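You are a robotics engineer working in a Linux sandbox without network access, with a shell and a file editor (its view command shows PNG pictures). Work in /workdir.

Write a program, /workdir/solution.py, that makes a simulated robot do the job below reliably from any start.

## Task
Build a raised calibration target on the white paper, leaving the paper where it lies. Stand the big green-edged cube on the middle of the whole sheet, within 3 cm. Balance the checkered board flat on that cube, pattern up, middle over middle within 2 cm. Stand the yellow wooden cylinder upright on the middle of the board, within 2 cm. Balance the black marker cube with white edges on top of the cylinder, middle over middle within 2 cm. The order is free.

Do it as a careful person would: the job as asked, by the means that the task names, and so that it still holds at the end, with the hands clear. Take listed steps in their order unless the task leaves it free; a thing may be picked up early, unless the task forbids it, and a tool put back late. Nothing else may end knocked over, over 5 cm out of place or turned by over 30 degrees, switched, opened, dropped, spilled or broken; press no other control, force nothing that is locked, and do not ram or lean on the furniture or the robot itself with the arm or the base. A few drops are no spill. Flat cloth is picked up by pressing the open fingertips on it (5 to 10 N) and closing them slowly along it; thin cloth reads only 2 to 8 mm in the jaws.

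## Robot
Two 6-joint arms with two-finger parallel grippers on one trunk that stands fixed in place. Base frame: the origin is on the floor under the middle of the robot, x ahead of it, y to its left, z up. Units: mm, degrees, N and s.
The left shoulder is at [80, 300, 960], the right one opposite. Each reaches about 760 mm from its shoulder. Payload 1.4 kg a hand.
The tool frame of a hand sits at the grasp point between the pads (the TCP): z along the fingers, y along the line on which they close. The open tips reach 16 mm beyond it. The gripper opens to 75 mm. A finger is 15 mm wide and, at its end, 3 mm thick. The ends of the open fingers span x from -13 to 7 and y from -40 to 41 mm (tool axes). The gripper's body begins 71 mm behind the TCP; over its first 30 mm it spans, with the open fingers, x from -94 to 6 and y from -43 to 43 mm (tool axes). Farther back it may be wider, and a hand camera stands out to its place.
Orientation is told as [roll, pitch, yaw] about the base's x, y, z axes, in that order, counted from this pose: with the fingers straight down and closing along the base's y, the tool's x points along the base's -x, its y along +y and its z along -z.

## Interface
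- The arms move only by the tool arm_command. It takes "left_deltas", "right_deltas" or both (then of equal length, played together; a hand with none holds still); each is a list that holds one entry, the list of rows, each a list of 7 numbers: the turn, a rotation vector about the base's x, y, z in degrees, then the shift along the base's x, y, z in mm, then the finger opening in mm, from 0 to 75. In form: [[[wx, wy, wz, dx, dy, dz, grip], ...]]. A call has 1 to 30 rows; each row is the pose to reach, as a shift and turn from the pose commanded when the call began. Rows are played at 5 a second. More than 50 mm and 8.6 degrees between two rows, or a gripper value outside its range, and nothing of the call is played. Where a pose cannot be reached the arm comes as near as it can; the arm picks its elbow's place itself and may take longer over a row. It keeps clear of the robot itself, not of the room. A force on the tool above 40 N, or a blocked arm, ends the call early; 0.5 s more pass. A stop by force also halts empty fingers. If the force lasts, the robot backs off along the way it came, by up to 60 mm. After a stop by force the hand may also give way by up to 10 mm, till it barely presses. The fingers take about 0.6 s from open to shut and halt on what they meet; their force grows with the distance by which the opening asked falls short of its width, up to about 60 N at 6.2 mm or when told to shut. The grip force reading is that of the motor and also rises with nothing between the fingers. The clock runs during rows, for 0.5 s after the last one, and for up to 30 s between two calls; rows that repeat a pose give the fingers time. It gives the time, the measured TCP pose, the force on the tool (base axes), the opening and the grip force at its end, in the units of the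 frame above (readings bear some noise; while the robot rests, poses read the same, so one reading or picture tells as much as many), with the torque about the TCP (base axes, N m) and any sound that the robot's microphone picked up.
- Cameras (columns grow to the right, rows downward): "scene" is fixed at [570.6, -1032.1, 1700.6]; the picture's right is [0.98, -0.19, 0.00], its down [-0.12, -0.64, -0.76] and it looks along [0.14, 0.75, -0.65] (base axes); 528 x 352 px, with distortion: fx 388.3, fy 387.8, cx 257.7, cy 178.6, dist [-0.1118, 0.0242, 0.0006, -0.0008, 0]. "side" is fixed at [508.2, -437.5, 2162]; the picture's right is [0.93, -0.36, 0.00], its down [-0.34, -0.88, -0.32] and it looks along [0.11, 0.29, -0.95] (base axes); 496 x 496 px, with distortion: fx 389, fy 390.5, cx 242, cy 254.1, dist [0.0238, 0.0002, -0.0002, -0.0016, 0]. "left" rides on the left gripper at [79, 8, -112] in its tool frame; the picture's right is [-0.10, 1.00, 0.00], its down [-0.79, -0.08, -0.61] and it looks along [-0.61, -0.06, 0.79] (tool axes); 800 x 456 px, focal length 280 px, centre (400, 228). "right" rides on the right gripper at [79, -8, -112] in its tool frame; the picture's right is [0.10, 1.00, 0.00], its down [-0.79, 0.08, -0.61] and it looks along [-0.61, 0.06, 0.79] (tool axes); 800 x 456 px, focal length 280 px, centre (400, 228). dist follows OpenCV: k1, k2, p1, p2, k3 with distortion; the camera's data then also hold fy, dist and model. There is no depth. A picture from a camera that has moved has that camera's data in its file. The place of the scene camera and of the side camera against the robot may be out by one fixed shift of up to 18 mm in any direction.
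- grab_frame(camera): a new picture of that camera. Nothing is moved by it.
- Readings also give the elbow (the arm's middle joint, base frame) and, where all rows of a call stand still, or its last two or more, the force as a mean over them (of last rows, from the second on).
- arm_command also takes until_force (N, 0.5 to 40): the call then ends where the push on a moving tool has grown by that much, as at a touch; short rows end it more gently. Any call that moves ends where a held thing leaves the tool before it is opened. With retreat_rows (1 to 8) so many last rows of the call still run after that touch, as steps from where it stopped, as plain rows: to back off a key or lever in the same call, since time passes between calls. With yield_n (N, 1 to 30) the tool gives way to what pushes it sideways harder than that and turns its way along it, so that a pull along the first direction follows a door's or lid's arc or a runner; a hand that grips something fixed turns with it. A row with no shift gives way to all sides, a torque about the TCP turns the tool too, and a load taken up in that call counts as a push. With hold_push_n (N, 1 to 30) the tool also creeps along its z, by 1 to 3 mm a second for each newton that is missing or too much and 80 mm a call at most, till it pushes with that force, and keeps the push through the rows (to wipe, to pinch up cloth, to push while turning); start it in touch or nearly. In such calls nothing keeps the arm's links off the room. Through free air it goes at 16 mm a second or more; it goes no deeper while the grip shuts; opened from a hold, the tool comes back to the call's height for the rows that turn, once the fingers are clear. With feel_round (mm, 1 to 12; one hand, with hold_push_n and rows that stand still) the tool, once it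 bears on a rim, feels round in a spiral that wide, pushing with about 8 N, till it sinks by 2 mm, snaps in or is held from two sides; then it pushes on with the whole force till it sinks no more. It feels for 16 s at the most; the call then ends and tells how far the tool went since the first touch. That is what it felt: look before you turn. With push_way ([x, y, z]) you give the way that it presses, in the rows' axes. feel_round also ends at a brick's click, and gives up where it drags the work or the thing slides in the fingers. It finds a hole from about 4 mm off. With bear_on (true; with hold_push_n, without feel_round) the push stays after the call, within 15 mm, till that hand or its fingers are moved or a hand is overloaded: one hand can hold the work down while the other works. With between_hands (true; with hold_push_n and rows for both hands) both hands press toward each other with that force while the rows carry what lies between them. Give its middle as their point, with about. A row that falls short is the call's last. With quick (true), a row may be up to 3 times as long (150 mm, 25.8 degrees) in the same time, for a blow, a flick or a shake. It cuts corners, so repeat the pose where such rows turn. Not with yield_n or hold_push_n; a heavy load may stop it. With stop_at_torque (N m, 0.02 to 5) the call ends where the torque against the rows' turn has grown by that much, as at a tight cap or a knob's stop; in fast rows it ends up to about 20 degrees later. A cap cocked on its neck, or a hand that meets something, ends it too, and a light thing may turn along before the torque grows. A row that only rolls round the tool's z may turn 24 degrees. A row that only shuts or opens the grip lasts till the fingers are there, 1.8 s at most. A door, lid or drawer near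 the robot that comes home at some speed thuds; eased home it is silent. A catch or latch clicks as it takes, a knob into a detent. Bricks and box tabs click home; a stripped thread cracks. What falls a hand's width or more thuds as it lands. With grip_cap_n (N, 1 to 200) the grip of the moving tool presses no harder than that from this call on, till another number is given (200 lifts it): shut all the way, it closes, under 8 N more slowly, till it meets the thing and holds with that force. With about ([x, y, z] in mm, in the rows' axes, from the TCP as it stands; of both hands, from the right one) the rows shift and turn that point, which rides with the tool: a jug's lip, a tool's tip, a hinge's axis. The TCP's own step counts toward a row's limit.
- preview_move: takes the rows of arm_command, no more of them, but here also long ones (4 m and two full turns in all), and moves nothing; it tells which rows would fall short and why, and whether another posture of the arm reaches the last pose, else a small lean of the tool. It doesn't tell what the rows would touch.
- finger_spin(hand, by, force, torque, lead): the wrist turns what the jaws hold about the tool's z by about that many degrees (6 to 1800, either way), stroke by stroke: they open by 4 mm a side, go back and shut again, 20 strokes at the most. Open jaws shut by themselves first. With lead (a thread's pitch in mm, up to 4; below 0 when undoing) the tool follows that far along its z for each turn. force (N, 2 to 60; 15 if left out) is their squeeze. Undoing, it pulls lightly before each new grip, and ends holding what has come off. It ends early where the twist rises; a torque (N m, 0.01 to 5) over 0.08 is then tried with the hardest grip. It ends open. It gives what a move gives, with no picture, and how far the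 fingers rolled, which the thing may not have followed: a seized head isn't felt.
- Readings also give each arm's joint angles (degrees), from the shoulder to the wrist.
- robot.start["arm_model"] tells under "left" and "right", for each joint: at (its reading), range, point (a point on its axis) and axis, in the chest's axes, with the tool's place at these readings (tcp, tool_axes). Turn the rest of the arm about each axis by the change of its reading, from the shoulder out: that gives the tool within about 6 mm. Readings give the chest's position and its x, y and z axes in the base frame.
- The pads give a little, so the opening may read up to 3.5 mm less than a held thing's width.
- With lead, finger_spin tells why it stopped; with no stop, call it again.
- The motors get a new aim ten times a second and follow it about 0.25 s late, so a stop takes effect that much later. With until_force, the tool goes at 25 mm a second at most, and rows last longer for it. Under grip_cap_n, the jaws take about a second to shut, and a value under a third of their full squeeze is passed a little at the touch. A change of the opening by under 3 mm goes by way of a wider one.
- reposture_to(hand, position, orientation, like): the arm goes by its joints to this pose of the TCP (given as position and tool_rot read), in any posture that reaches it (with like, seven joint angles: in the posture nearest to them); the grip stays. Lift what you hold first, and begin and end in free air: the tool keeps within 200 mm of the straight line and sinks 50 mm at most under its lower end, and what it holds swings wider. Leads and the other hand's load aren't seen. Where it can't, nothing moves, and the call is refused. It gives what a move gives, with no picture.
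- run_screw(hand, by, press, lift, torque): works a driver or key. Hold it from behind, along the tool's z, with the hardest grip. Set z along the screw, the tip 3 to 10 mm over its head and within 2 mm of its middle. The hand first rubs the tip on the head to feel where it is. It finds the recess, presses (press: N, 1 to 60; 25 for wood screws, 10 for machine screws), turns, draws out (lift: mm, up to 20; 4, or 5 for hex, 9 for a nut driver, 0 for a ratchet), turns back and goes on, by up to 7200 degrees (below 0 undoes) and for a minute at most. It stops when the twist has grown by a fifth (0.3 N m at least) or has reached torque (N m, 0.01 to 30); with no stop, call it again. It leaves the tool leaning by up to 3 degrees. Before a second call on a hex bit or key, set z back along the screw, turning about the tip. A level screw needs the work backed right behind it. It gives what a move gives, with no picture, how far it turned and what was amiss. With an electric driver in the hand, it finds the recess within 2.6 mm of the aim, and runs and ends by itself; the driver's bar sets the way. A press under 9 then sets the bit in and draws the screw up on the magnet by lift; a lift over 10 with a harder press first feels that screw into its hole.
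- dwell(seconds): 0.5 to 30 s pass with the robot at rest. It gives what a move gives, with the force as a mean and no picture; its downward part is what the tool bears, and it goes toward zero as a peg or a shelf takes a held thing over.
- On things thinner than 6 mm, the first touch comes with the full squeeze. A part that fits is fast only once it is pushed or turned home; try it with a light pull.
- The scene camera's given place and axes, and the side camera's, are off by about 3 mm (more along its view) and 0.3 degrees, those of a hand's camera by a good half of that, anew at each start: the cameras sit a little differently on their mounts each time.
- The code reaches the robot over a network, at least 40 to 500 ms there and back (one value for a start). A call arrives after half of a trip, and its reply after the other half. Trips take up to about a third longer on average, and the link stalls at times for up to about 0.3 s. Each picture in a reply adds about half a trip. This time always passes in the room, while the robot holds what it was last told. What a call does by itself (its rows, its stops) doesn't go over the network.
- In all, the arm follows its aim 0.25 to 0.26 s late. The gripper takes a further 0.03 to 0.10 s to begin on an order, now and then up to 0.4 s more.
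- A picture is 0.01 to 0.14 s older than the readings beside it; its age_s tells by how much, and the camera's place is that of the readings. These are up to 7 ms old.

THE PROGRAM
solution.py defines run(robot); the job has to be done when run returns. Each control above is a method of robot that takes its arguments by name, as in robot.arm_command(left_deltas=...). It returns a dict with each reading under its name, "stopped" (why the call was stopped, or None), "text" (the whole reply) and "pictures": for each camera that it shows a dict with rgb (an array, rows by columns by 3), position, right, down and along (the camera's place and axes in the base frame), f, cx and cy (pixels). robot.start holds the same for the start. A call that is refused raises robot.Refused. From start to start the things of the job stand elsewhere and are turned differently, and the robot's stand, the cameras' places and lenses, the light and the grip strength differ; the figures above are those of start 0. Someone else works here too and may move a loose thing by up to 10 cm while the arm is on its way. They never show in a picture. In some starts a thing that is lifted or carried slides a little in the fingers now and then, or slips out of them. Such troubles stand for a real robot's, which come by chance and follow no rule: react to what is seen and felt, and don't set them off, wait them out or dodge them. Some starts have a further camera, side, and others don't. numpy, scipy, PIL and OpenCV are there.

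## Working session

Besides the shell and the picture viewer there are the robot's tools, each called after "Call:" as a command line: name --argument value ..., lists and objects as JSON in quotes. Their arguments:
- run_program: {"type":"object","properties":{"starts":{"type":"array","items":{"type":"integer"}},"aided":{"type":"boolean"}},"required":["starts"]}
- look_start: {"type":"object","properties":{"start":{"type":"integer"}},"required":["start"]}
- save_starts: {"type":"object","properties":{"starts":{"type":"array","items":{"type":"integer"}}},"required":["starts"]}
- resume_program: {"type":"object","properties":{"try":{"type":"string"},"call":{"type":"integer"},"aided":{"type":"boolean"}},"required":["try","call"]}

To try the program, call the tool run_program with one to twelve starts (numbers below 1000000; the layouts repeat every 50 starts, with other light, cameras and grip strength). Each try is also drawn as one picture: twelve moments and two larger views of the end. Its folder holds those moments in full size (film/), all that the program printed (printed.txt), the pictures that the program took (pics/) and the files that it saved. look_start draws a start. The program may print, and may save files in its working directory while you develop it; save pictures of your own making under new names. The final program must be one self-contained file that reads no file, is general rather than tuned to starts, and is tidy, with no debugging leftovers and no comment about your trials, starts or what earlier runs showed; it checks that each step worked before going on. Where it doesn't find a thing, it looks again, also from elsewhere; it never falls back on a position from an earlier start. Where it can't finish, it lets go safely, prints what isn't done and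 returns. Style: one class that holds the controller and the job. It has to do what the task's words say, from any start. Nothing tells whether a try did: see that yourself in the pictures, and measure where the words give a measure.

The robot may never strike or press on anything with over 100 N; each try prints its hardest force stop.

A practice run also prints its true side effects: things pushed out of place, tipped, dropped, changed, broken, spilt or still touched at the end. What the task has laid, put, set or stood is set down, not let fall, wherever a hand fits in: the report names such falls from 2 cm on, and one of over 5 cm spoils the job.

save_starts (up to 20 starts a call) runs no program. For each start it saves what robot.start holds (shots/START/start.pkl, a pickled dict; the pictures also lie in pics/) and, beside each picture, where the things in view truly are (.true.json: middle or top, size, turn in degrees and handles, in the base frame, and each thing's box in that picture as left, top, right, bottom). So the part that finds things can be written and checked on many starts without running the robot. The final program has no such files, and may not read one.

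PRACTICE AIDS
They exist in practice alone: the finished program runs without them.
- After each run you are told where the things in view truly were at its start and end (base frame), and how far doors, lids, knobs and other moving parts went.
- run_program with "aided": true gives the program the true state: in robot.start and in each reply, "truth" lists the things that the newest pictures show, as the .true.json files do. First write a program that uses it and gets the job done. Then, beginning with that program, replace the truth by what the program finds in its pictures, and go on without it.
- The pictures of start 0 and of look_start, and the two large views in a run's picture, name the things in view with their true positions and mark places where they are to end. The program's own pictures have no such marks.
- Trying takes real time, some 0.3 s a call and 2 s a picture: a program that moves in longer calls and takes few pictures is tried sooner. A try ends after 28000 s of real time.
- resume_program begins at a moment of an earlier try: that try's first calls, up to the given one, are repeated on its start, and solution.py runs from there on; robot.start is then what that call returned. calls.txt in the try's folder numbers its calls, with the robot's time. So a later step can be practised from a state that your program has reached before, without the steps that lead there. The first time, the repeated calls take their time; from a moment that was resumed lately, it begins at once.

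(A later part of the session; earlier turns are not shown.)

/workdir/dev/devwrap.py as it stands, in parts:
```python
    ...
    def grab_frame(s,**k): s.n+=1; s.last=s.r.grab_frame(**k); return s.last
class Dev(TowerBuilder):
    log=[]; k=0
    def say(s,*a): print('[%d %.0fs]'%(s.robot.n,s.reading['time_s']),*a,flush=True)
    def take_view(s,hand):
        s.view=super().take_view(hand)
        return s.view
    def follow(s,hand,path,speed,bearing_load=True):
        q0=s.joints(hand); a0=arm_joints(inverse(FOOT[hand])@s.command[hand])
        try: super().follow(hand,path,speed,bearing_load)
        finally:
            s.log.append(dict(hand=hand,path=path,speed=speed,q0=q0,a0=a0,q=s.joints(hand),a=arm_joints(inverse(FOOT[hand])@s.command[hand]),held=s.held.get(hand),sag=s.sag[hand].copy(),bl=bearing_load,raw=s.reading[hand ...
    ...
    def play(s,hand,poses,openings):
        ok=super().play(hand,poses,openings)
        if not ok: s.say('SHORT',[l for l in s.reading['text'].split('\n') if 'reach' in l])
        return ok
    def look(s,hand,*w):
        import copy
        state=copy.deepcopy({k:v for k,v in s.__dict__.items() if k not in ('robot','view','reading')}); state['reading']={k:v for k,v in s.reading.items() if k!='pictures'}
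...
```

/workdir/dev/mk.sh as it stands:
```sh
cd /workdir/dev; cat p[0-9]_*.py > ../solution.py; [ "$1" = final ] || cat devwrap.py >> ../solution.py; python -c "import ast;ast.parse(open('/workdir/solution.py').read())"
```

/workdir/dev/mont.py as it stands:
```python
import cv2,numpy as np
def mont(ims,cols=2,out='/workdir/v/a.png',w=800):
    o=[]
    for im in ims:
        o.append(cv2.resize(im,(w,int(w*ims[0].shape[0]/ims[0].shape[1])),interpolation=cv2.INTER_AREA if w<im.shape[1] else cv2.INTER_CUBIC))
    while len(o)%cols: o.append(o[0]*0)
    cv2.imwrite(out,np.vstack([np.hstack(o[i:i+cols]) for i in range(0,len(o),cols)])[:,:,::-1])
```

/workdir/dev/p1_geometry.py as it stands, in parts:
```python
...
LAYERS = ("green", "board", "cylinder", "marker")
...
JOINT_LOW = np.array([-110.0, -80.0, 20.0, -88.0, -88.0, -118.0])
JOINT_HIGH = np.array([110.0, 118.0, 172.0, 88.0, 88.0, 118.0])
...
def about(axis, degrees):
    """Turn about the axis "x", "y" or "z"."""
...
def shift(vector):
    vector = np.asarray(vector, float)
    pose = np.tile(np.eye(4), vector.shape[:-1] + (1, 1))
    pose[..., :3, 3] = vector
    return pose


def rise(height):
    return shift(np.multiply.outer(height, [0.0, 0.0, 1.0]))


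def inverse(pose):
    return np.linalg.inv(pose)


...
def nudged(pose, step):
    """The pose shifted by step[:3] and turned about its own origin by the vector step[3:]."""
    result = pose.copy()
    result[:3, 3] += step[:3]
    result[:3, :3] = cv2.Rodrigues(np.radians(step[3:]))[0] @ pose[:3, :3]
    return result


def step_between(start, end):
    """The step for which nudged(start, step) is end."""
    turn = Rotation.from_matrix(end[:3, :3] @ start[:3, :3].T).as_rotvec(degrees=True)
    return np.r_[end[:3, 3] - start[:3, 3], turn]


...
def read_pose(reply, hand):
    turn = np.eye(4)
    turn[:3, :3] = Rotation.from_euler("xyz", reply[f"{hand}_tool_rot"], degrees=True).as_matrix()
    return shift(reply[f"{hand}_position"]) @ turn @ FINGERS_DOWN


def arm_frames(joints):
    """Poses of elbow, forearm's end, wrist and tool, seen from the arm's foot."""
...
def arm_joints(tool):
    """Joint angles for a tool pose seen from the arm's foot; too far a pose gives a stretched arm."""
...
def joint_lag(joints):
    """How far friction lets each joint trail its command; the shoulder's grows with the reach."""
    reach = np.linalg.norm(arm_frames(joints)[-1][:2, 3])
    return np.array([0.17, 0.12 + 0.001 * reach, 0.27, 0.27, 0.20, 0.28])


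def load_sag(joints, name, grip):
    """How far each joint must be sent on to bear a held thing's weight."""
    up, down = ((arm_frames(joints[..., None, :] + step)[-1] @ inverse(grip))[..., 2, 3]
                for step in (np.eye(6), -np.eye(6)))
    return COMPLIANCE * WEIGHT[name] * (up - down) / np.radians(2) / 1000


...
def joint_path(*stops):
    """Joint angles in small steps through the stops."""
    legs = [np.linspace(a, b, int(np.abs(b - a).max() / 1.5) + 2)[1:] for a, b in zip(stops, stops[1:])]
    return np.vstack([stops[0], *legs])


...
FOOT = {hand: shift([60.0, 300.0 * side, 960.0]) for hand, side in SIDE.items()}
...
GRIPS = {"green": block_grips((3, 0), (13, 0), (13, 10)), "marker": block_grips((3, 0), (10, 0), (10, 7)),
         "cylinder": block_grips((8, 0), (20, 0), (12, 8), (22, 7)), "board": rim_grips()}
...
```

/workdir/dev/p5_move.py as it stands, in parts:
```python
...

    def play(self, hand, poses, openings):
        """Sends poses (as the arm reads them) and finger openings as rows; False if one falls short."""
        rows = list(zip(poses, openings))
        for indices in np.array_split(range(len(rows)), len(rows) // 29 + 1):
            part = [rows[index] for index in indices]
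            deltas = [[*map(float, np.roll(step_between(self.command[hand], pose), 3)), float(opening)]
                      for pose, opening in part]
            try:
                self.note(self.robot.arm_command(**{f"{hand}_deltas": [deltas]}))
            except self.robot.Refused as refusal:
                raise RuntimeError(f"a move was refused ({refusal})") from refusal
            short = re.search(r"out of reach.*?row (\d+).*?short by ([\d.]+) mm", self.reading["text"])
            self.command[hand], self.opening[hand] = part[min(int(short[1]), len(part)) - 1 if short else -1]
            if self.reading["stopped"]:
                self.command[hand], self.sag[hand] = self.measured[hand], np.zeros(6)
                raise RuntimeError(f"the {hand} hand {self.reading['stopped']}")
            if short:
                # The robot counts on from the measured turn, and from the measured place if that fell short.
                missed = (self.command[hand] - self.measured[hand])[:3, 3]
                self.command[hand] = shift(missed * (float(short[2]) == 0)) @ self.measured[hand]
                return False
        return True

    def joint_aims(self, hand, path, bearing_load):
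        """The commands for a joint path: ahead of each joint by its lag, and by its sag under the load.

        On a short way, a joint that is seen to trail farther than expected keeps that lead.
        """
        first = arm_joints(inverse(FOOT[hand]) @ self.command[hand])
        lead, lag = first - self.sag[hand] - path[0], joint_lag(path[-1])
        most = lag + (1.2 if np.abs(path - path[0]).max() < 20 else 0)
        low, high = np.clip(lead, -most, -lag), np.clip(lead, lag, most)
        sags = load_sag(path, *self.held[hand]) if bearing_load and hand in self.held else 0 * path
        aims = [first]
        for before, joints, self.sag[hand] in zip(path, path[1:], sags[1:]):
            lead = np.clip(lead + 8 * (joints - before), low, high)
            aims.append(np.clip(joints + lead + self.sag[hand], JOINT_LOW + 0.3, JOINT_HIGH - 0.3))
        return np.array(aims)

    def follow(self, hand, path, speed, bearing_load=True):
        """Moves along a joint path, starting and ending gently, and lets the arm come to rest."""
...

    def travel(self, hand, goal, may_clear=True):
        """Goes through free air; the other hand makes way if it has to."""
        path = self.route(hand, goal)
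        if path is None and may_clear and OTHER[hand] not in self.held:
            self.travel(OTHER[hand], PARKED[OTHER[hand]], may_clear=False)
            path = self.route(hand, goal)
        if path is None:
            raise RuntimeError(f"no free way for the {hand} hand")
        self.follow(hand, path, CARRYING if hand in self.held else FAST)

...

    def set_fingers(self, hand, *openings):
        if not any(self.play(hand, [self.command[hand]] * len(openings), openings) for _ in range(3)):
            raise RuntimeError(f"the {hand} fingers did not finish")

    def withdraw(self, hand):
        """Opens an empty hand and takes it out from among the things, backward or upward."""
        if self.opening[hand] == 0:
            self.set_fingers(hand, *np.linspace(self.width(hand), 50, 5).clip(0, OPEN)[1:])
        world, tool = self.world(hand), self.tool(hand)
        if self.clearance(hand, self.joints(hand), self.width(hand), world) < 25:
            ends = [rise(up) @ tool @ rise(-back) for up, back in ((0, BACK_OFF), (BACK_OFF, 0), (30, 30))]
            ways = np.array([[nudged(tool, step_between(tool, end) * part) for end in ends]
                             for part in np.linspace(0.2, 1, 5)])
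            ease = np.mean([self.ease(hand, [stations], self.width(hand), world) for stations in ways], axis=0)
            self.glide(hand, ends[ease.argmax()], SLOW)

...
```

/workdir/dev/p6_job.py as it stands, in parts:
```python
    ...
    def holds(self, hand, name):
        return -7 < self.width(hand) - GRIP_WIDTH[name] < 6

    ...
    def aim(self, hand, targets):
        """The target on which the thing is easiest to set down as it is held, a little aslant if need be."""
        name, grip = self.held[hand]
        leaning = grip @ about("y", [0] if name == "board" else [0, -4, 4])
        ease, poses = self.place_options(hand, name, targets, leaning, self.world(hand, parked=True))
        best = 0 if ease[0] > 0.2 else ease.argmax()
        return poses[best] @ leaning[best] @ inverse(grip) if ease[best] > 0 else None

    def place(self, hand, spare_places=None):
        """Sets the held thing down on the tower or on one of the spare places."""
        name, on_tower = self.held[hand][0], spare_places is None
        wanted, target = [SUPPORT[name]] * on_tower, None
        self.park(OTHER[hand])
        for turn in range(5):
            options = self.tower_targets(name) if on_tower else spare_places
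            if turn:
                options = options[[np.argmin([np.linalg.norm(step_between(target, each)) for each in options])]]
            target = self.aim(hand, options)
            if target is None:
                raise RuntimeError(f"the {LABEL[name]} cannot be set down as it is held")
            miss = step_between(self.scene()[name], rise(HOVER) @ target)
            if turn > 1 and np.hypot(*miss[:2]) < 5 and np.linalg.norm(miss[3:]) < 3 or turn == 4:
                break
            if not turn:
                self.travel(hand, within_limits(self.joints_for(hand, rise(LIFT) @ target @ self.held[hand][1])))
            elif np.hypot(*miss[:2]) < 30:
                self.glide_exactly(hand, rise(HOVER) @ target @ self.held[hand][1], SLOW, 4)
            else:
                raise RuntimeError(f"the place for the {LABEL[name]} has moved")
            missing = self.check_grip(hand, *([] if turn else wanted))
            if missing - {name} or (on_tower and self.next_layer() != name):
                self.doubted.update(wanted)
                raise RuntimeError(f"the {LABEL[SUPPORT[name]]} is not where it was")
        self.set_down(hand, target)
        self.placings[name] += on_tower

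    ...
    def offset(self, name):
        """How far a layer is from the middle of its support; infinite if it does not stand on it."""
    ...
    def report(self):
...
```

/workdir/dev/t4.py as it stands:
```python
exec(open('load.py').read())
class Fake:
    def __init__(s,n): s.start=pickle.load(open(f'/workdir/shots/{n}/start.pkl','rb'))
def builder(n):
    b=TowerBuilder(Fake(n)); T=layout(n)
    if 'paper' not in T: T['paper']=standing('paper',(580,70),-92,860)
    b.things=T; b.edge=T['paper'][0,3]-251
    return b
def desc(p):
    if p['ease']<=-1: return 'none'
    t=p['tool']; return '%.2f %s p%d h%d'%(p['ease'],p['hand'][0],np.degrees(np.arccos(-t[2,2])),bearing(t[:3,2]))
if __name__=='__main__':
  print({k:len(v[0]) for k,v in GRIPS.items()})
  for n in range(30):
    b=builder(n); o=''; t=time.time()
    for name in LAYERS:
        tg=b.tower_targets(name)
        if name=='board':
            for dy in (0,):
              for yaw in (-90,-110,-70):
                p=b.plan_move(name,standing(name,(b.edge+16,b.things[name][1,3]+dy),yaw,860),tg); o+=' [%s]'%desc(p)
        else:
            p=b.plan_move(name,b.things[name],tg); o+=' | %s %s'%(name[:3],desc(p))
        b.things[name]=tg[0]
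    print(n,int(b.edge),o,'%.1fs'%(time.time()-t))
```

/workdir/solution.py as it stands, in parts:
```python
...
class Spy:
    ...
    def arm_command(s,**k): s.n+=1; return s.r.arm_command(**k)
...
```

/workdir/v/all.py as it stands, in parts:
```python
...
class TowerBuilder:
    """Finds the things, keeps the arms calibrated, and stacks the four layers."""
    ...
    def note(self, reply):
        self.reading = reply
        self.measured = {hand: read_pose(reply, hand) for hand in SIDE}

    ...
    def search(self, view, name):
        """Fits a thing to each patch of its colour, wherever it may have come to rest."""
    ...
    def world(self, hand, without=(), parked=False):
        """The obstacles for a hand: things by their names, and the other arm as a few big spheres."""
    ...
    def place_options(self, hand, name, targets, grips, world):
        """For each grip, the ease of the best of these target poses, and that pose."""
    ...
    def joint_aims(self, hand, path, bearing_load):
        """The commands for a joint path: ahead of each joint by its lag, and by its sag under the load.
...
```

```bash
cd /workdir/dev; cat > m1.py <<'E'
exec(open('load.py').read())
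for r in sys.argv[1:]:
  for f in sorted(glob.glob(f'/workdir/runs/{r}/moves.pkl')):
    print(f.split('/')[-2])
    for m in pickle.load(open(f,'rb')):
        if m['held'] and m['held'][0]=='board':
            A,Q=arm_frames(m['a'])[-1],arm_frames(m['q'])[-1]; d=step_between(Q,A)
            sg=load_sag(m['path'],*m['held']); e=m['path'][-1]; s=step_between(arm_frames(e)[-1],arm_frames(e+sg[-1])[-1])
            print(m['n'],m['hand'][0],'v%d'%m['speed'],'dev %.1fmm %.1fdeg'%(np.linalg.norm(d[:3]),np.linalg.norm(d[3:])),'sag %.1fmm %.1fdeg'%(np.linalg.norm(s[:3]),np.linalg.norm(s[3:])),'q',m['q'].round(),'a-q',m['a']-m['q'],'q-goal',m['q']-e)
E
python m1.py 011_start22 | head -8; python m1.py 011_start10 | head -8;  python m1.py 011_start3 011_start7 011_start5; sed -n '66,70p' ../runs/011_start10/calls.txt | cut -c1-300
```

```text
011_start22
68 r v12 dev 6.9mm 1.4deg sag 5.6mm 1.4deg q [ -45.   30.  135.   75.   73. -109.] a-q [-0.1 -1.4 -0.   0.9  1.  -1.4] q-goal [ 0.3  0.7 -0.2  0.2  0.2  0.5]
71 r v26 dev 0.0mm 0.0deg sag 29.5mm 5.4deg q [ 31.  45. 105. -63.  31.  92.] a-q [0. 0. 0. 0. 0. 0.] q-goal [-0.   0.1  0.3  3.3 -0.2 -0.4]
72 r v12 dev 0.0mm 0.0deg sag 30.0mm 5.4deg q [ 31.  42. 105. -61.  30.  92.] a-q [0. 0. 0. 0. 0. 0.] q-goal [-0.   0.4  0.2 -0.5 -0.1 -0.1]
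76 r v26 dev 8.9mm 1.9deg sag 29.5mm 5.4deg q [ 31.  45. 104. -70.  31.  94.] a-q [ 0.1 -0.2 -0.1 -1.4  0.1  0.4] q-goal [ 0.1 -0.  -0.9 -2.3 -0.   0.5]
80 r v12 dev 0.0mm 0.0deg sag 29.1mm 5.4deg q [ 31.  48. 105. -70.  31.  94.] a-q [0. 0. 0. 0. 0. 0.] q-goal [-0.1  0.  -0.6  1.   0.1 -0.2]
81 r v12 dev 0.0mm 0.0deg sag 29.5mm 5.4deg q [ 31.  45. 105. -67.  31.  93.] a-q [0. 0. 0. 0. 0. 0.] q-goal [-0.1  0.8  0.2 -0.6 -0.  -0.2]
85 r v26 dev 0.0mm 0.0deg sag 29.3mm 5.4deg q [ 31.  45. 105. -67.  31.  94.] a-q [0. 0. 0. 0. 0. 0.] q-goal [ 0.   0.5 -0.1  0.8 -0.   0.1]
011_start10
66 l v12 dev 0.0mm 0.0deg sag 29.8mm 5.4deg q [-66.  37. 108. -42. -23. -96.] a-q [0. 0. 0. 0. 0. 0.] q-goal [0.2 0.7 0.5 2.6 0.1 0.4]
67 l v12 dev 0.0mm 0.0deg sag 29.6mm 5.3deg q [-66.  35. 107. -38. -23. -96.] a-q [0. 0. 0. 0. 0. 0.] q-goal [-0.   0.6 -0.2  0.3  0.   0.5]
71 l v26 dev 9.3mm 2.5deg sag 18.3mm 4.7deg q [-18.  42. 112. -79. -69. -80.] a-q [ 0.3 -1.1  1.7  4.1 -0.8 -6.2] q-goal [-0.5  1.  -2.  -6.9  1.3  5.5]
75 l v12 dev 7.1mm 2.5deg sag 18.1mm 4.7deg q [-17.  46. 114. -82. -70. -83.] a-q [ 0.5 -1.5  1.1  6.1 -1.  -6.9] q-goal [-0.2  1.4 -0.2 -7.1  0.1  4.5]
76 l v12 dev 6.2mm 3.4deg sag 18.1mm 4.7deg q [-17.  46. 114. -83. -70. -82.] a-q [ 0.6 -2.9  1.1  6.9 -1.1 -7.7] q-goal [-0.1  1.4 -0.2 -8.   0.1  5.3]
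77 l v12 dev 8.9mm 3.7deg sag 18.1mm 4.7deg q [-17.  45. 113. -83. -71. -82.] a-q [ 0.6 -3.5  1.3  7.3 -1.  -8.1] q-goal [ 0.   0.8 -0.4 -8.4 -0.1  5.6]
78 l v12 dev 7.6mm 3.4deg sag 18.1mm 4.7deg q [-17.  45. 113. -82. -70. -83.] a-q [ 0.5 -3.   1.4  5.9 -0.3 -7. ] q-goal [-0.2  0.3 -0.4 -6.9  0.3  4.6]
011_start3
66 l v12 dev 33.9mm 5.8deg sag 30.0mm 5.7deg q [-57.  50. 105. -60. -33. -94.] a-q [-0.1 -1.6 -0.3 -3.4 -0.1 -0.7] q-goal [ 0.  -0.1 -0.1  1.3  0.1 -0.2]
67 l v26 dev 14.5mm 4.7deg sag 21.8mm 5.2deg q [-12.  41. 114. -68. -61. -90.] a-q [ 0.1 -0.  -0.  -4.1 -0.3 -0.6] q-goal [ 0.  -0.1 -0.3  0.9  0.2 -0. ]
71 l v12 dev 16.9mm 5.4deg sag 21.6mm 5.2deg q [-12.  44. 115. -72. -61. -91.] a-q [ 0.2  0.1 -0.7 -3.6 -0.1 -1.2] q-goal [-0.1 -0.2  0.2 -0.4  0.1 -0. ]
75 l v5 dev 16.9mm 5.3deg sag 21.6mm 5.2deg q [-12.  47. 114. -74. -61. -91.] a-q [-0.1 -0.1 -0.7 -3.   0.6 -1.5] q-goal [-0.   0.2 -0.2 -0.6 -0.3  0.3]
76 l v5 dev 3.6mm 0.4deg sag 21.5mm 5.2deg q [-12.  47. 114. -74. -61. -91.] a-q [-0.   0.4 -0.1  0.1  0.4 -0.3] q-goal [-0.1  0.3 -0.  -0.2  0.2 -0.3]
011_start7
67 l v12 dev 33.2mm 5.4deg sag 28.6mm 5.7deg q [-43.  54.  96. -53. -46. -97.] a-q [-0.1 -1.9 -0.3 -2.6  0.3 -0.7] q-goal [ 0.1  0.2 -0.1  0.8 -0.1 -0.1]
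69 l v26 dev 6.9mm 2.2deg sag 18.1mm 2.5deg q [-35.  66.  62. -39.  51. -90.] a-q [-0.   0.1 -0.  -2.8  0.6 -0.9] q-goal [-0.  -0.2 -0.3  0.8 -0.5  0.2]
73 l v12 dev 7.8mm 2.0deg sag 17.9mm 2.4deg q [-35.  68.  62. -41.  52. -89.] a-q [ 0.2  0.2 -0.4 -2.2  0.7 -0.9] q-goal [-0.  -0.1  0.5 -0.7 -0.1  0.3]
77 l v5 dev 8.3mm 1.7deg sag 18.0mm 2.4deg q [-35.  70.  61. -42.  52. -89.] a-q [ 0.2  0.  -0.4 -2.  -0.3 -1. ] q-goal [-0.   0.1 -0.4 -0.1  0.  -0.2]
78 l v5 dev 9.0mm 0.7deg sag 18.0mm 2.4deg q [-35.  70.  61. -43.  52. -90.] a-q [ 0.2  0.7  0.1  0.1 -0.3  0.2] q-goal [-0.   0.2  0.  -0.4  0.  -0.3]
011_start5
69 l v12 dev 31.9mm 5.3deg sag 28.4mm 5.2deg q [-66.  34. 126. -61.  -9. -88.] a-q [-0.  -1.5 -0.6 -3.1 -0.  -0.5] q-goal [ 0.2 -0.   0.3  1.  -0.1  0.6]
70 l v26 dev 5.8mm 1.1deg sag 11.7mm 1.5deg q [-57.  61.  70. -41.  72. -83.] a-q [ 0.1  0.1 -0.8 -1.   0.2 -0.7] q-goal [-0.3 -0.1  0.6 -0.2 -0.   0.2]
74 l v12 dev 3.8mm 1.1deg sag 11.7mm 1.5deg q [-56.  62.  72. -43.  71. -82.] a-q [ 0.2  0.  -0.4 -0.8 -0.1 -0.1] q-goal [-0.  -0.   0.2 -0.4  0.  -0.4]
78 l v5 dev 5.8mm 1.3deg sag 11.7mm 1.5deg q [-56.  64.  72. -45.  71. -82.] a-q [ 0.3  0.1 -0.8 -0.9 -0.4 -0.2] q-goal [-0.1 -0.1  0.1 -0.4  0.2  0.3]
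79 l v5 dev 7.0mm 0.4deg sag 11.7mm 1.5deg q [-56.  64.  72. -44.  71. -82.] a-q [ 0.3  0.8 -0.3 -0.2 -0.4  0.6] q-goal [ 0.   0.1 -0.1  0.3 -0.  -0.1]
66 138.9 s arm_command
67 141.8 s arm_command
68 145.8 s arm_command
69 145.9 s grab_frame
70 150.3 s arm_command
```

```bash
cd /workdir/dev; cat > x1.py <<'E'

import pickle
np.set_printoptions(precision=1,suppress=True,linewidth=200)
def run(robot):
    h='left'; cmd=FOOT[h]@arm_frames(np.array(A0))[-1]; r=robot.start
    def go(step,n=3,hold=2,**k):
        nonlocal cmd,r
        step=np.array(step,float)
        rows=[[*np.roll(step*min((i+1)/n,1),3),0] for i in range(n+hold)]
        r=robot.arm_command(left_deltas=[rows],**k); cmd=nudged(cmd,step); m=read_pose(r,h); d=step_between(m,cmd)
        print(step[:3],'dev %.1f mm %.1f deg'%(np.linalg.norm(d[:3]),np.linalg.norm(d[3:])),'z %.0f'%m[2,3],'F',r['left_ft_force'],r['stopped'])
        return r['stopped']
    go([0,0,40,0,0,0],5)
    for k in range(12):
        if go([0,0,6,0,0,0],1): break
    print('one row, no hold')
    for k in range(3): go([0,0,15,0,0,0],1,0)
    print('down')
    for k in range(3): go([0,0,-6,0,0,0],1)
    print('up, long hold')
    go([0,0,40,0,0,0],3,10)
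    go([0,0,40,0,0,0],3,0)
    go([0,0,0,0,0,0],3,0)
E
python - <<'E'
import pickle
m=[m for m in pickle.load(open('/workdir/runs/011_start10/moves.pkl','rb')) if m['n']==63][0]
open('/workdir/solution.py','w').write(open('/workdir/dev/p1_geometry.py').read()+'\nA0=%r\n'%[float(x) for x in m['a']]+open('/workdir/dev/x1.py').read())
E
```

```text
(no output)
```

Call:
resume_program --try "011_start10" --call 65 --aided true

```text
start 10: the program ran to its end; ended at 162 s after 21 calls; force stops 0; side effects: checker board is still touched; picture: runs/012_start10/film.png
truly, at the start (base frame, mm): test cube middle [433.0, 304.0, 890.0], turned 52.0 degrees; workbench top top [714.0, -80.0, 860.0], turned -90.0 degrees; calibration board middle [499.0, -292.0, 869.0], turned -90.0 degrees; wooden cylinder middle [739.0, -200.0, 895.0], turned 17.0 degrees; marker cube middle [405.0, -62.0, 885.0], turned 69.0 degrees; test cube middle [637.0, -400.0, 880.0], turned -90.0 degrees; paper sheet middle [580.0, -30.0, 860.0], its own corners [[477.0, 113.0, 860.0], [467.0, -166.0, 861.0], [683.0, -173.0, 860.0], [693.0, 106.0, 861.0]], 100% lying open
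truly, at the end (base frame, mm): test cube middle [577.0, -29.0, 890.0], turned -32.0 degrees; workbench top top [714.0, -80.0, 860.0], turned -90.0 degrees; calibration board middle [331.0, -278.0, 973.0], turned -93.0 degrees; wooden cylinder middle [739.0, -200.0, 895.0], turned 17.0 degrees; marker cube middle [405.0, -62.0, 885.0], turned 69.0 degrees; test cube middle [637.0, -400.0, 880.0], turned -90.0 degrees; paper sheet middle [580.0, -30.0, 860.0], its own corners [[477.0, 113.0, 860.0], [467.0, -166.0, 861.0], [683.0, -173.0, 860.0], [692.0, 106.0, 861.0]], 100% lying open
[ 0.  0. 40.] dev 5.6 mm 2.0 deg z 944 F [2.1, -2.9, -1.6] None
[0. 0. 6.] dev 1.3 mm 1.4 deg z 945 F [0.5, 0.3, -2.7] None
[0. 0. 6.] dev 3.8 mm 0.8 deg z 947 F [-0.1, 0.2, -3.6] None
[0. 0. 6.] dev 7.9 mm 0.4 deg z 949 F [0.6, -0.4, -3.6] None
[0. 0. 6.] dev 12.3 mm 0.8 deg z 951 F [-0.5, -0.6, -3.0] None
[0. 0. 6.] dev 16.4 mm 1.5 deg z 953 F [0.9, 0.7, -2.8] None
[0. 0. 6.] dev 20.5 mm 2.2 deg z 955 F [1.7, -0.6, -4.6] None
[0. 0. 6.] dev 24.6 mm 2.8 deg z 957 F [-0.5, -0.5, -5.2] None
[0. 0. 6.] dev 28.9 mm 3.6 deg z 959 F [1.1, 1.1, -4.9] None
[0. 0. 6.] dev 33.0 mm 4.3 deg z 961 F [0.1, 0.0, -5.7] None
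[0. 0. 6.] dev 37.2 mm 5.0 deg z 962 F [0.8, 0.3, -4.4] None
[0. 0. 6.] dev 43.2 mm 6.2 deg z 963 F [-0.8, 0.6, -0.7] stopped in row 3 (left hand): the arm was blocked; the commanded pose is now the measured one
one row, no hold
[ 0.  0. 15.] dev 55.4 mm 7.0 deg z 966 F [0.0, -2.3, -3.2] None
[ 0.  0. 15.] dev 66.2 mm 8.9 deg z 970 F [-0.3, 0.5, -5.9] None
[ 0.  0. 15.] dev 77.2 mm 10.9 deg z 974 F [0.0, 1.4, -5.4] None
down
[ 0.  0. -6.] dev 71.7 mm 10.9 deg z 974 F [1.0, -1.1, -2.9] None
[ 0.  0. -6.] dev 63.3 mm 10.2 deg z 976 F [2.1, -2.0, -1.1] None
[ 0.  0. -6.] dev 59.6 mm 9.8 deg z 974 F [0.0, -1.7, -0.2] None
up, long hold
[ 0.  0. 40.] dev 76.4 mm 11.0 deg z 997 F [0.7, 0.3, -5.1] None
[ 0.  0. 40.] dev 77.1 mm 11.0 deg z 1036 F [0.2, 0.1, -5.0] None
[0. 0. 0.] dev 77.0 mm 11.0 deg z 1036 F [0.3, -0.2, -3.9] None
```

```bash
cd /workdir/dev; cat > m2.py <<'E'
exec(open('load.py').read())
b=TowerBuilder.__new__(TowerBuilder)
for r,n in (('011_start22',71),('011_start10',66),('011_start3',66),('011_start7',67),('011_start5',69),('011_start4',0),('011_start8',0),('011_start19',0)):
    M=pickle.load(open(f'/workdir/runs/{r}/moves.pkl','rb'))
    i=[k for k,m in enumerate(M) if (m['n']==n or not n) and m['held'] and m['held'][0]=='board'][0]; m=M[i]; h=m['hand']
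    prev=[p for p in M[:i] if p['hand']==h][-1]
    b.command={h:FOOT[h]@arm_frames(m['a0'])[-1]}; b.sag={h:prev['sag'].copy()}; b.held={h:m['held']}
    a=b.joint_aims(h,m['path'],True)[-1]; e=m['path'][-1]; d=step_between(arm_frames(e)[-1],arm_frames(a)[-1])
    print(r,m['n'],'planned dev %.1f mm %.1f deg'%(np.linalg.norm(d[:3]),np.linalg.norm(d[3:])),d,'a-goal',a-e,'sag',b.sag[h],'q-goal',m['q']-e,'grip',m['held'][1][:3,3])
E
python m2.py; python - <<'E'
import json,glob
for f in glob.glob('/workdir/shots/0/pics/*scene*.true.json'): print(open(f).read()[:1500])
E
```

```text
011_start22 71 planned dev 21.2 mm 4.8 deg [-1.  -1.7 21.1  1.8 -4.5 -0.3] a-goal [-0.1 -0.2 -0.4 -3.7 -0.1  0.9] sag [ 0.  -1.  -0.7 -3.4 -0.1  0.6] q-goal [-0.   0.1  0.3  3.3 -0.2 -0.4] grip [ 55.7 -41.9   0. ]
011_start10 66 planned dev 33.1 mm 4.8 deg [ 4.1 -2.3 32.7 -4.  -2.5  0.5] a-goal [ 0.1 -1.7 -1.  -1.9  0.5 -0.6] sag [ 0.  -0.9 -0.7 -3.3 -0.  -0.9] q-goal [0.2 0.7 0.5 2.6 0.1 0.4] grip [-38.7 -38.7  -0. ]
011_start3 66 planned dev 29.7 mm 4.7 deg [ 0.9 -1.6 29.7 -3.5 -3.1  0. ] a-goal [-0.  -1.7 -0.4 -2.   0.  -0.9] sag [ 0.  -1.  -0.7 -3.5 -0.  -0.9] q-goal [ 0.  -0.1 -0.1  1.3  0.1 -0.2] grip [-58.4 -39.4  -0. ]
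011_start7 67 planned dev 29.0 mm 4.6 deg [ 2.2 -1.5 28.8 -2.7 -3.7  0.2] a-goal [-0.  -1.7 -0.4 -1.8  0.2 -0.9] sag [ 0.  -1.  -0.7 -3.3 -0.1 -0.9] q-goal [ 0.1  0.2 -0.1  0.8 -0.1 -0.1] grip [-58.7 -39.3  -0. ]
011_start5 69 planned dev 25.1 mm 3.9 deg [ 2.  -1.6 25.  -3.6 -1.5  0. ] a-goal [ 0.2 -1.5 -0.3 -2.1 -0.2  0.1] sag [ 0.  -0.9 -0.7 -3.5  0.  -0.8] q-goal [ 0.2 -0.   0.3  1.  -0.1  0.6] grip [-56.6 -39.9  -0. ]
011_start4 63 planned dev 31.2 mm 4.3 deg [ 1.5 -3.4 31.  -3.6 -2.4  0.1] a-goal [-0.1 -1.7 -0.4 -2.1  0.2 -0.3] sag [ 0.  -1.  -0.7 -3.6  0.  -0.7] q-goal [ 0.   0.3 -0.3  0.9 -0.1  0.2] grip [-57.7 -37.5  -0. ]
011_start8 70 planned dev 31.4 mm 4.5 deg [ 2.2 -1.4 31.3 -3.7 -2.5 -0. ] a-goal [ 0.2 -1.7 -0.4 -2.1 -0.2 -0.5] sag [ 0.  -1.  -0.7 -3.6 -0.  -0.7] q-goal [ 0.  -0.  -0.1  0.6  0.1 -0.2] grip [-58.9 -38.6  -0. ]
011_start19 78 planned dev 13.4 mm 2.5 deg [ 4.2  2.6 12.5  1.9 -1.7  0. ] a-goal [-0.2 -1.1 -0.7 -0.4  0.3 -0.4] sag [ 0.  -0.6 -0.4 -1.9 -0.8  0.9] q-goal [-0.1 -0.   0.1  1.2  0.8 -1. ] grip [-39.9 -37.1  -0. ]
{"time_s": 0.0, "things": [{"name": "test cube", "centre": [418.0, 218.0, 890.0], "size": [60.0, 60.0, 60.0], "yaw": 4.0, "tilt": 0, "foot_top_z": [860.0, 920.0], "box": [144, 123, 164, 148]}, {"name": "workbench top", "top": [764.0, -30.0, 860.0], "size": [1160.0, 720.0], "yaw": -90.0}, {"name": "calibration board", "centre": [426.0, -257.0, 869.0], "size": [150.0, 110.0, 18.0], "yaw": -90.0, "tilt": 0, "foot_top_z": [860.0, 878.0], "box": [133, 210, 176, 259]}, {"name": "wooden cylinder", "centre": [550.0, -310.0, 895.0], "size": [36.0, 36.0, 70.0], "yaw": -117.0, "tilt": 0, "foot_top_z": [860.0, 930.0], "box": [191, 222, 207, 247]}, {"name": "marker cube", "centre": [437.0, -31.0, 885.0], "size": [50.0, 50.0, 50.0], "yaw":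 -5.0, "tilt": 0, "foot_top_z": [860.0, 910.0], "box": [149, 167, 168, 189]}, {"name": "test cube", "centre": [673.0, -350.0, 880.0], "size": [40.0, 40.0, 40.0], "yaw": -90.0, "tilt": 0, "foot_top_z": [860.0, 900.0], "box": [238, 231, 255, 255]}, {"name": "paper sheet", "centre": [630.0, 20.0, 860.0], "corners": [[743.0, 156.0, 861.0], [527.0, 163.0, 860.0], [517.0, -116.0, 861.0], [733.0, -123.0, 860.0]], "top_z": 861.0, "own_corners": [[527.0, 163.0, 860.0], [517.0, -116.0, 861.0], [733.0, -123.0, 860.0], [743.0, 156.0, 861.0]], "lies_open": 1.0, "box": [184, 142, 253, 197]}]}
```

```bash
cd /workdir/dev; cat > x1.py <<'E'

np.set_printoptions(precision=1,suppress=True,linewidth=200)
def run(robot):
    h='left'; cmd=FOOT[h]@arm_frames(np.array(A0))[-1]; r=robot.start
    def go(zs,**k):
        nonlocal cmd,r
        t=r['time_s']; r=robot.arm_command(left_deltas=[[[0,0,0,0,0,z,0] for z in zs]],**k); cmd=rise(zs[-1])@cmd; m=read_pose(r,h); d=step_between(m,cmd)
        print(len(zs),zs[-1],'dev',d,'%.2f deg'%np.linalg.norm(d[3:]),'z %.0f'%m[2,3],'t %.1f'%(r['time_s']-t),r['stopped'])
        return r['stopped']
    go([0,0])
    go([-8,-16,-24]+[-30]*2+[-15,0,15,15,15])
    go([-15,-30,-40]+[-45]*5+[-30,-15,0,0,0])
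    go([-15,-30,-40]+[-45]*15+[-30,-15,0,0,0])
    go([-15,-30,-45,-60]+[-75]*15+[-60,-45,-30,-15,0,0,0])
E
python - <<'E'
import pickle
m=[m for m in pickle.load(open('/workdir/runs/011_start10/moves.pkl','rb')) if m['n']==63][0]
open('/workdir/solution.py','w').write(open('/workdir/dev/p1_geometry.py').read()+'\nA0=%r\n'%[float(x) for x in m['a']]+open('/workdir/dev/x1.py').read())
E
```

```text
(no output)
```

Call:
resume_program --try "011_start10" --call 65

```text
start 10: the program ran to its end; ended at 153 s after 5 calls; force stops 0; side effects: checker board is still touched; picture: runs/013_start10/film.png
truly, at the start (base frame, mm): test cube middle [433.0, 304.0, 890.0], turned 52.0 degrees; workbench top top [714.0, -80.0, 860.0], turned -90.0 degrees; calibration board middle [499.0, -292.0, 869.0], turned -90.0 degrees; wooden cylinder middle [739.0, -200.0, 895.0], turned 17.0 degrees; marker cube middle [405.0, -62.0, 885.0], turned 69.0 degrees; test cube middle [637.0, -400.0, 880.0], turned -90.0 degrees; paper sheet middle [580.0, -30.0, 860.0], its own corners [[477.0, 113.0, 860.0], [467.0, -166.0, 861.0], [683.0, -173.0, 860.0], [693.0, 106.0, 861.0]], 100% lying open
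truly, at the end (base frame, mm): test cube middle [577.0, -29.0, 890.0], turned -32.0 degrees; workbench top top [714.0, -80.0, 860.0], turned -90.0 degrees; calibration board middle [343.0, -303.0, 890.0], turned -90.0 degrees; wooden cylinder middle [739.0, -200.0, 895.0], turned 17.0 degrees; marker cube middle [405.0, -62.0, 885.0], turned 69.0 degrees; test cube middle [637.0, -400.0, 880.0], turned -90.0 degrees; paper sheet middle [580.0, -30.0, 860.0], its own corners [[477.0, 113.0, 860.0], [467.0, -166.0, 861.0], [683.0, -173.0, 860.0], [692.0, 106.0, 861.0]], 100% lying open
2 0 dev [ -2.6   6.6 -32.9   5.6   2.6   0.7] 6.25 deg z 932 t 1.0 None
10 15 dev [ -2.9   6.8 -22.9   4.7   2.3   0.6] 5.31 deg z 937 t 2.6 None
13 0 dev [ -1.9   5.9 -23.4   4.6   2.5   0.6] 5.31 deg z 938 t 3.2 None
23 0 dev [ -2.1   7.1 -23.4   4.6   2.6   0.5] 5.35 deg z 938 t 5.2 None
26 0 dev [ -1.8   6.3 -23.3   4.6   2.8   0.7] 5.47 deg z 938 t 5.7 None
```

```bash
cd /workdir/dev; cat > m3.py <<'E'
exec(open('load.py').read())
S={}
for r in sys.argv[1:]:
  for f in sorted(glob.glob(f'/workdir/runs/{r}/moves.pkl')):
    for m in pickle.load(open(f,'rb')):
        if m['speed']<20: continue
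        e=m['path'][-1]; d=step_between(arm_frames(e)[-1],arm_frames(m['q'])[-1]); n=m['held'][0] if m['held'] else '-'
        S.setdefault(n,[]).append([np.linalg.norm(d[:3]),np.linalg.norm(d[3:]),d[2]])
        if np.linalg.norm(d[:3])>7: print(f.split('/')[-2],m['n'],n,d,'q',e.round(),'q-goal',m['q']-e,'a-q',m['a']-m['q'],'sag',m['sag'],'tail',e-m['path'][-6])
for n,v in S.items(): v=np.array(v); print(n,len(v),'mm',np.percentile(v[:,0],[50,90,100]),'deg',np.percentile(v[:,1],[50,90,100]),'dz',v[:,2].mean().round(1))
E
python m3.py '011_start[34578]' 011_start19; grep -c Setback ../runs/011_start*/printed.txt; grep -h Setback ../runs/011_start{7,19,4,5,3,8}/printed.txt
```

```text
011_start5 34 green [-0.5 -1.6  7.  -0.4 -0.5  0.2] q [-33.  50.  53.  31.   1.   5.] q-goal [-0.2 -0.5 -0.4  0.3  0.2  0.3] a-q [ 0.  -0.8  0.2 -1.7 -0.   0. ] sag [ 0.  -0.6 -0.4 -1.1 -0.   0. ] tail [-0.  -0.5  6.6 -6.1  0.   0. ]
011_start19 147 marker [-2.5  0.4 16.9  0.6 -1.4 -0.2] q [ 19.  47.  62. -15.  -5.  -3.] q-goal [ 0.2 -1.3 -0.2 -0.1 -0.3 -0.2] a-q [ 0.  -0.   0.1 -1.5  0.2  0.4] sag [ 0.  -0.5 -0.4 -1.3 -0.  -0. ] tail [ 0.  -0.2  7.3 -7.1 -0.  -0. ]
- 200 mm [1.5 3.5 6.7] deg [0.3 0.6 0.8] dz -0.5
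green 7 mm [1.7 6.  7.2] deg [0.3 0.6 0.6] dz 1.0
board 6 mm [2.3 3.1 3.3] deg [0.4 0.6 0.7] dz -0.6
cylinder 8 mm [2.6 4.2 5.1] deg [0.3 0.6 0.6] dz -1.9
marker 8 mm [ 1.5  6.9 17.1] deg [0.3 0.8 1.5] dz 2.6
../runs/011_start10/printed.txt:22
../runs/011_start19/printed.txt:0
../runs/011_start22/printed.txt:19
../runs/011_start3/printed.txt:0
../runs/011_start4/printed.txt:0
../runs/011_start5/printed.txt:0
../runs/011_start7/printed.txt:0
../runs/011_start8/printed.txt:0
```

```bash
cd /workdir/dev; python - <<'E'
f='p5_move.py'
s=open(f).read()
a=s.index('    def play('); b=s.index('    def travel')
s=s[:a]+'''    def play(self, hand, poses, openings):
        """Sends poses (as the arm reads them) and finger openings as one call. Gives what went wrong, if anything."""
        rows = [[*map(float, np.roll(step_between(self.command[hand], pose), 3)), float(opening)]
                for pose, opening in zip(poses, openings)]
        try:
            self.note(self.robot.arm_command(**{f"{hand}_deltas": [rows]}))
        except self.robot.Refused as refusal:
            return f"was refused a move ({refusal})"
        short = re.search(r"out of reach.*?row (\\d+).*?short by ([\\d.]+) mm", self.reading["text"])
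        last = min(int(short[1]), len(rows)) - 1 if short else -1
        self.command[hand], self.opening[hand] = poses[last], openings[last]
        if self.reading["stopped"]:
            # The robot counts on from where the hand stopped; a load has drawn the arm down since.
            joints, lag = self.joints(hand), joint_lag(self.joints(hand))
            self.sag[hand] *= hand in self.held and self.holds(hand, self.held[hand][0])
            drop = self.sag[hand] - np.clip(self.sag[hand], -lag, lag)
            self.command[hand] = FOOT[hand] @ arm_frames(joints + drop)[-1]
            return self.reading["stopped"]
        if short:
            # The robot counts on from the measured turn, and from the measured place if that fell short.
            ahead = (self.command[hand] - self.measured[hand])[:3, 3]
            self.command[hand] = shift(ahead * (float(short[2]) == 0)) @ self.measured[hand]
            return "fell short"
        return None

    def joint_aims(self, hand, path, bearing_load):
        """The commands that drive the arm along a joint path, and those that just keep it at each point.

        The first lead each joint by its lag and by its sag under the load; on a short way, a joint
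        that is seen to trail farther keeps that lead. The second let friction bear a part of a
        heavy load, as the robot takes too wide a gap at the end of a call for a blocked arm.
        """
        first = arm_joints(inverse(FOOT[hand]) @ self.command[hand])
        lead, lag = first - self.sag[hand] - path[0], joint_lag(path[-1])
        most = lag + (1.2 if np.abs(path - path[0]).max() < 20 else 0)
        low, high = np.clip(lead, -most, -lag), np.clip(lead, lag, most)
        sags = load_sag(path, *self.held[hand]) if bearing_load and hand in self.held else 0 * path
        driving = [first]
        for before, joints, sag in zip(path, path[1:], sags[1:]):
            lead = np.clip(lead + 8 * (joints - before), low, high)
            driving.append(joints + lead + sag)
        self.sag[hand] = sags[-1]
        heavy = (np.abs(sags) > lag) & (np.abs(sags).sum(axis=1, keepdims=True) > 3.5)
        keeping = np.where(heavy, path + sags - 0.6 * lag * np.sign(sags), driving)
        return np.clip([driving, keeping], JOINT_LOW + 0.3, JOINT_HIGH - 0.3)

    def follow(self, hand, path, speed, bearing_load=True):
        """Moves along a joint path, starting and ending gently, and lets the arm come to rest."""
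        aims = self.joint_aims(hand, path, bearing_load)
        poses = arm_frames(aims[0])[-1]
        steps = np.array([step_between(a, b) for a, b in zip(poses, poses[1:])])
        rows = np.max([np.linalg.norm(steps[:, :3], axis=1) / speed,
                       np.linalg.norm(steps[:, 3:], axis=1) / (2 + speed / 8),
                       np.abs(np.diff(aims[0], axis=0)).max(axis=1) / (2 + speed / 6)], axis=0)
        rows = np.r_[0, rows.cumsum()]
        count = int(rows[-1]) + 3
        pace = np.minimum(np.minimum(np.arange(count) + 1, count - np.arange(count)) / 3, 1)
        pace = np.r_[pace, 0, 0].cumsum()
        aims = np.apply_along_axis(lambda angles: np.interp(pace / pace[-1] * rows[-1], rows, angles), 1, aims)
        driving, keeping = FOOT[hand] @ arm_frames(aims)[-1]
        for part in np.array_split(range(len(driving)), len(driving) // 29 + 1):
            poses = [*driving[part], keeping[part[-1]]]
            trouble = self.play(hand, poses, [self.opening[hand]] * len(poses))
            if trouble:
                raise RuntimeError(f"the {hand} hand {trouble}")

'''+s[b:]
a=s.index('    def set_fingers'); b=s.index('    def withdraw')
s=s[:a]+'''    def set_fingers(self, hand, *openings):
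        """Takes the fingers through these openings; if the call is cut short, straight to the last."""
        for rows in (openings, openings[-1:] * 4):
            trouble = self.play(hand, [self.command[hand]] * len(rows), rows)
            if not trouble:
                return
        raise RuntimeError(f"the {hand} hand {trouble}")

'''+s[b:]
open(f,'w').write(s)
f='p6_job.py'
s=open(f).read()
a=s.index('        leaning = grip'); b=s.index('    def place(')
s=s[:a]+'''        axis, leans = ("x", [0, -7, 7, -14, 14]) if name == "board" else ("y", [0, -4, 4])
        grips = grip @ about(axis, leans)
        ease, poses = self.place_options(hand, name, targets, grips, self.world(hand, parked=True))
        best = np.argmax(np.minimum(ease, 0.3) - 0.015 * np.abs(leans) + (ease > 0))
        return poses[best] @ grips[best] @ inverse(grip) if ease[best] > 0 else None

'''+s[b:]
open(f,'w').write(s)
f='devwrap.py'
s=open(f).read()
s=s.replace('''    def say(s,*a): print('[%d %.0fs]'%(s.robot.n,s.reading['time_s']),*a,flush=True)
''','''    def say(s,*a): print('[%d %.0fs]'%(s.robot.n,s.reading['time_s']),*a,file=open('log.txt','a'))
    def attempt(s,step,*a):
        def logged():
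            try: return step(*a)
            except RuntimeError as e: s.say('Setback',e); raise
        return super().attempt(logged)
''')
s=s.replace('''        ok=super().play(hand,poses,openings)
        if not ok: s.say('SHORT',[l for l in s.reading['text'].split('\\n') if 'reach' in l])
        return ok
''','''        t=super().play(hand,poses,openings)
        if t: s.say('TROUBLE',t,len(poses),[l for l in s.reading['text'].split('\\n') if 'reach' in l or 'sound' in l or 'hear' in l])
        return t
''')
s=s.replace("class Dev(TowerBuilder):\n","class Dev(TowerBuilder):\n    def report(s): print('offsets',np.array([s.offset(n) for n in LAYERS]))\n")
open(f,'w').write(s)
E
sh mk.sh; python - <<'E'
exec(open('/workdir/dev/t4.py').read().split("if __name__")[0].replace("open('load.py')","open('/workdir/dev/load.py')"))
b=builder(0); calls=[]
b.play=lambda h,p,o: calls.append(np.array([np.linalg.norm(step_between(x,y).reshape(2,3),axis=1) for x,y in zip(p,p[1:])]))
b.held['left']=('board',GRIPS['board'][0][10]); b.follow('left',joint_path(b.joints('left'),np.array([-57,50,105,-60,-33,-94.])),26)
for c in calls: print(len(c)+1,c.max(0),c[-4:].ravel())
E
```

```text
21 [19.2  5.2] [19.   5.2 19.1  5.2 19.2  5.2  3.7  0.7]
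21 [21.1  5.2] [7.1 1.7 0.  0.  0.  0.  2.2 0.6]
```

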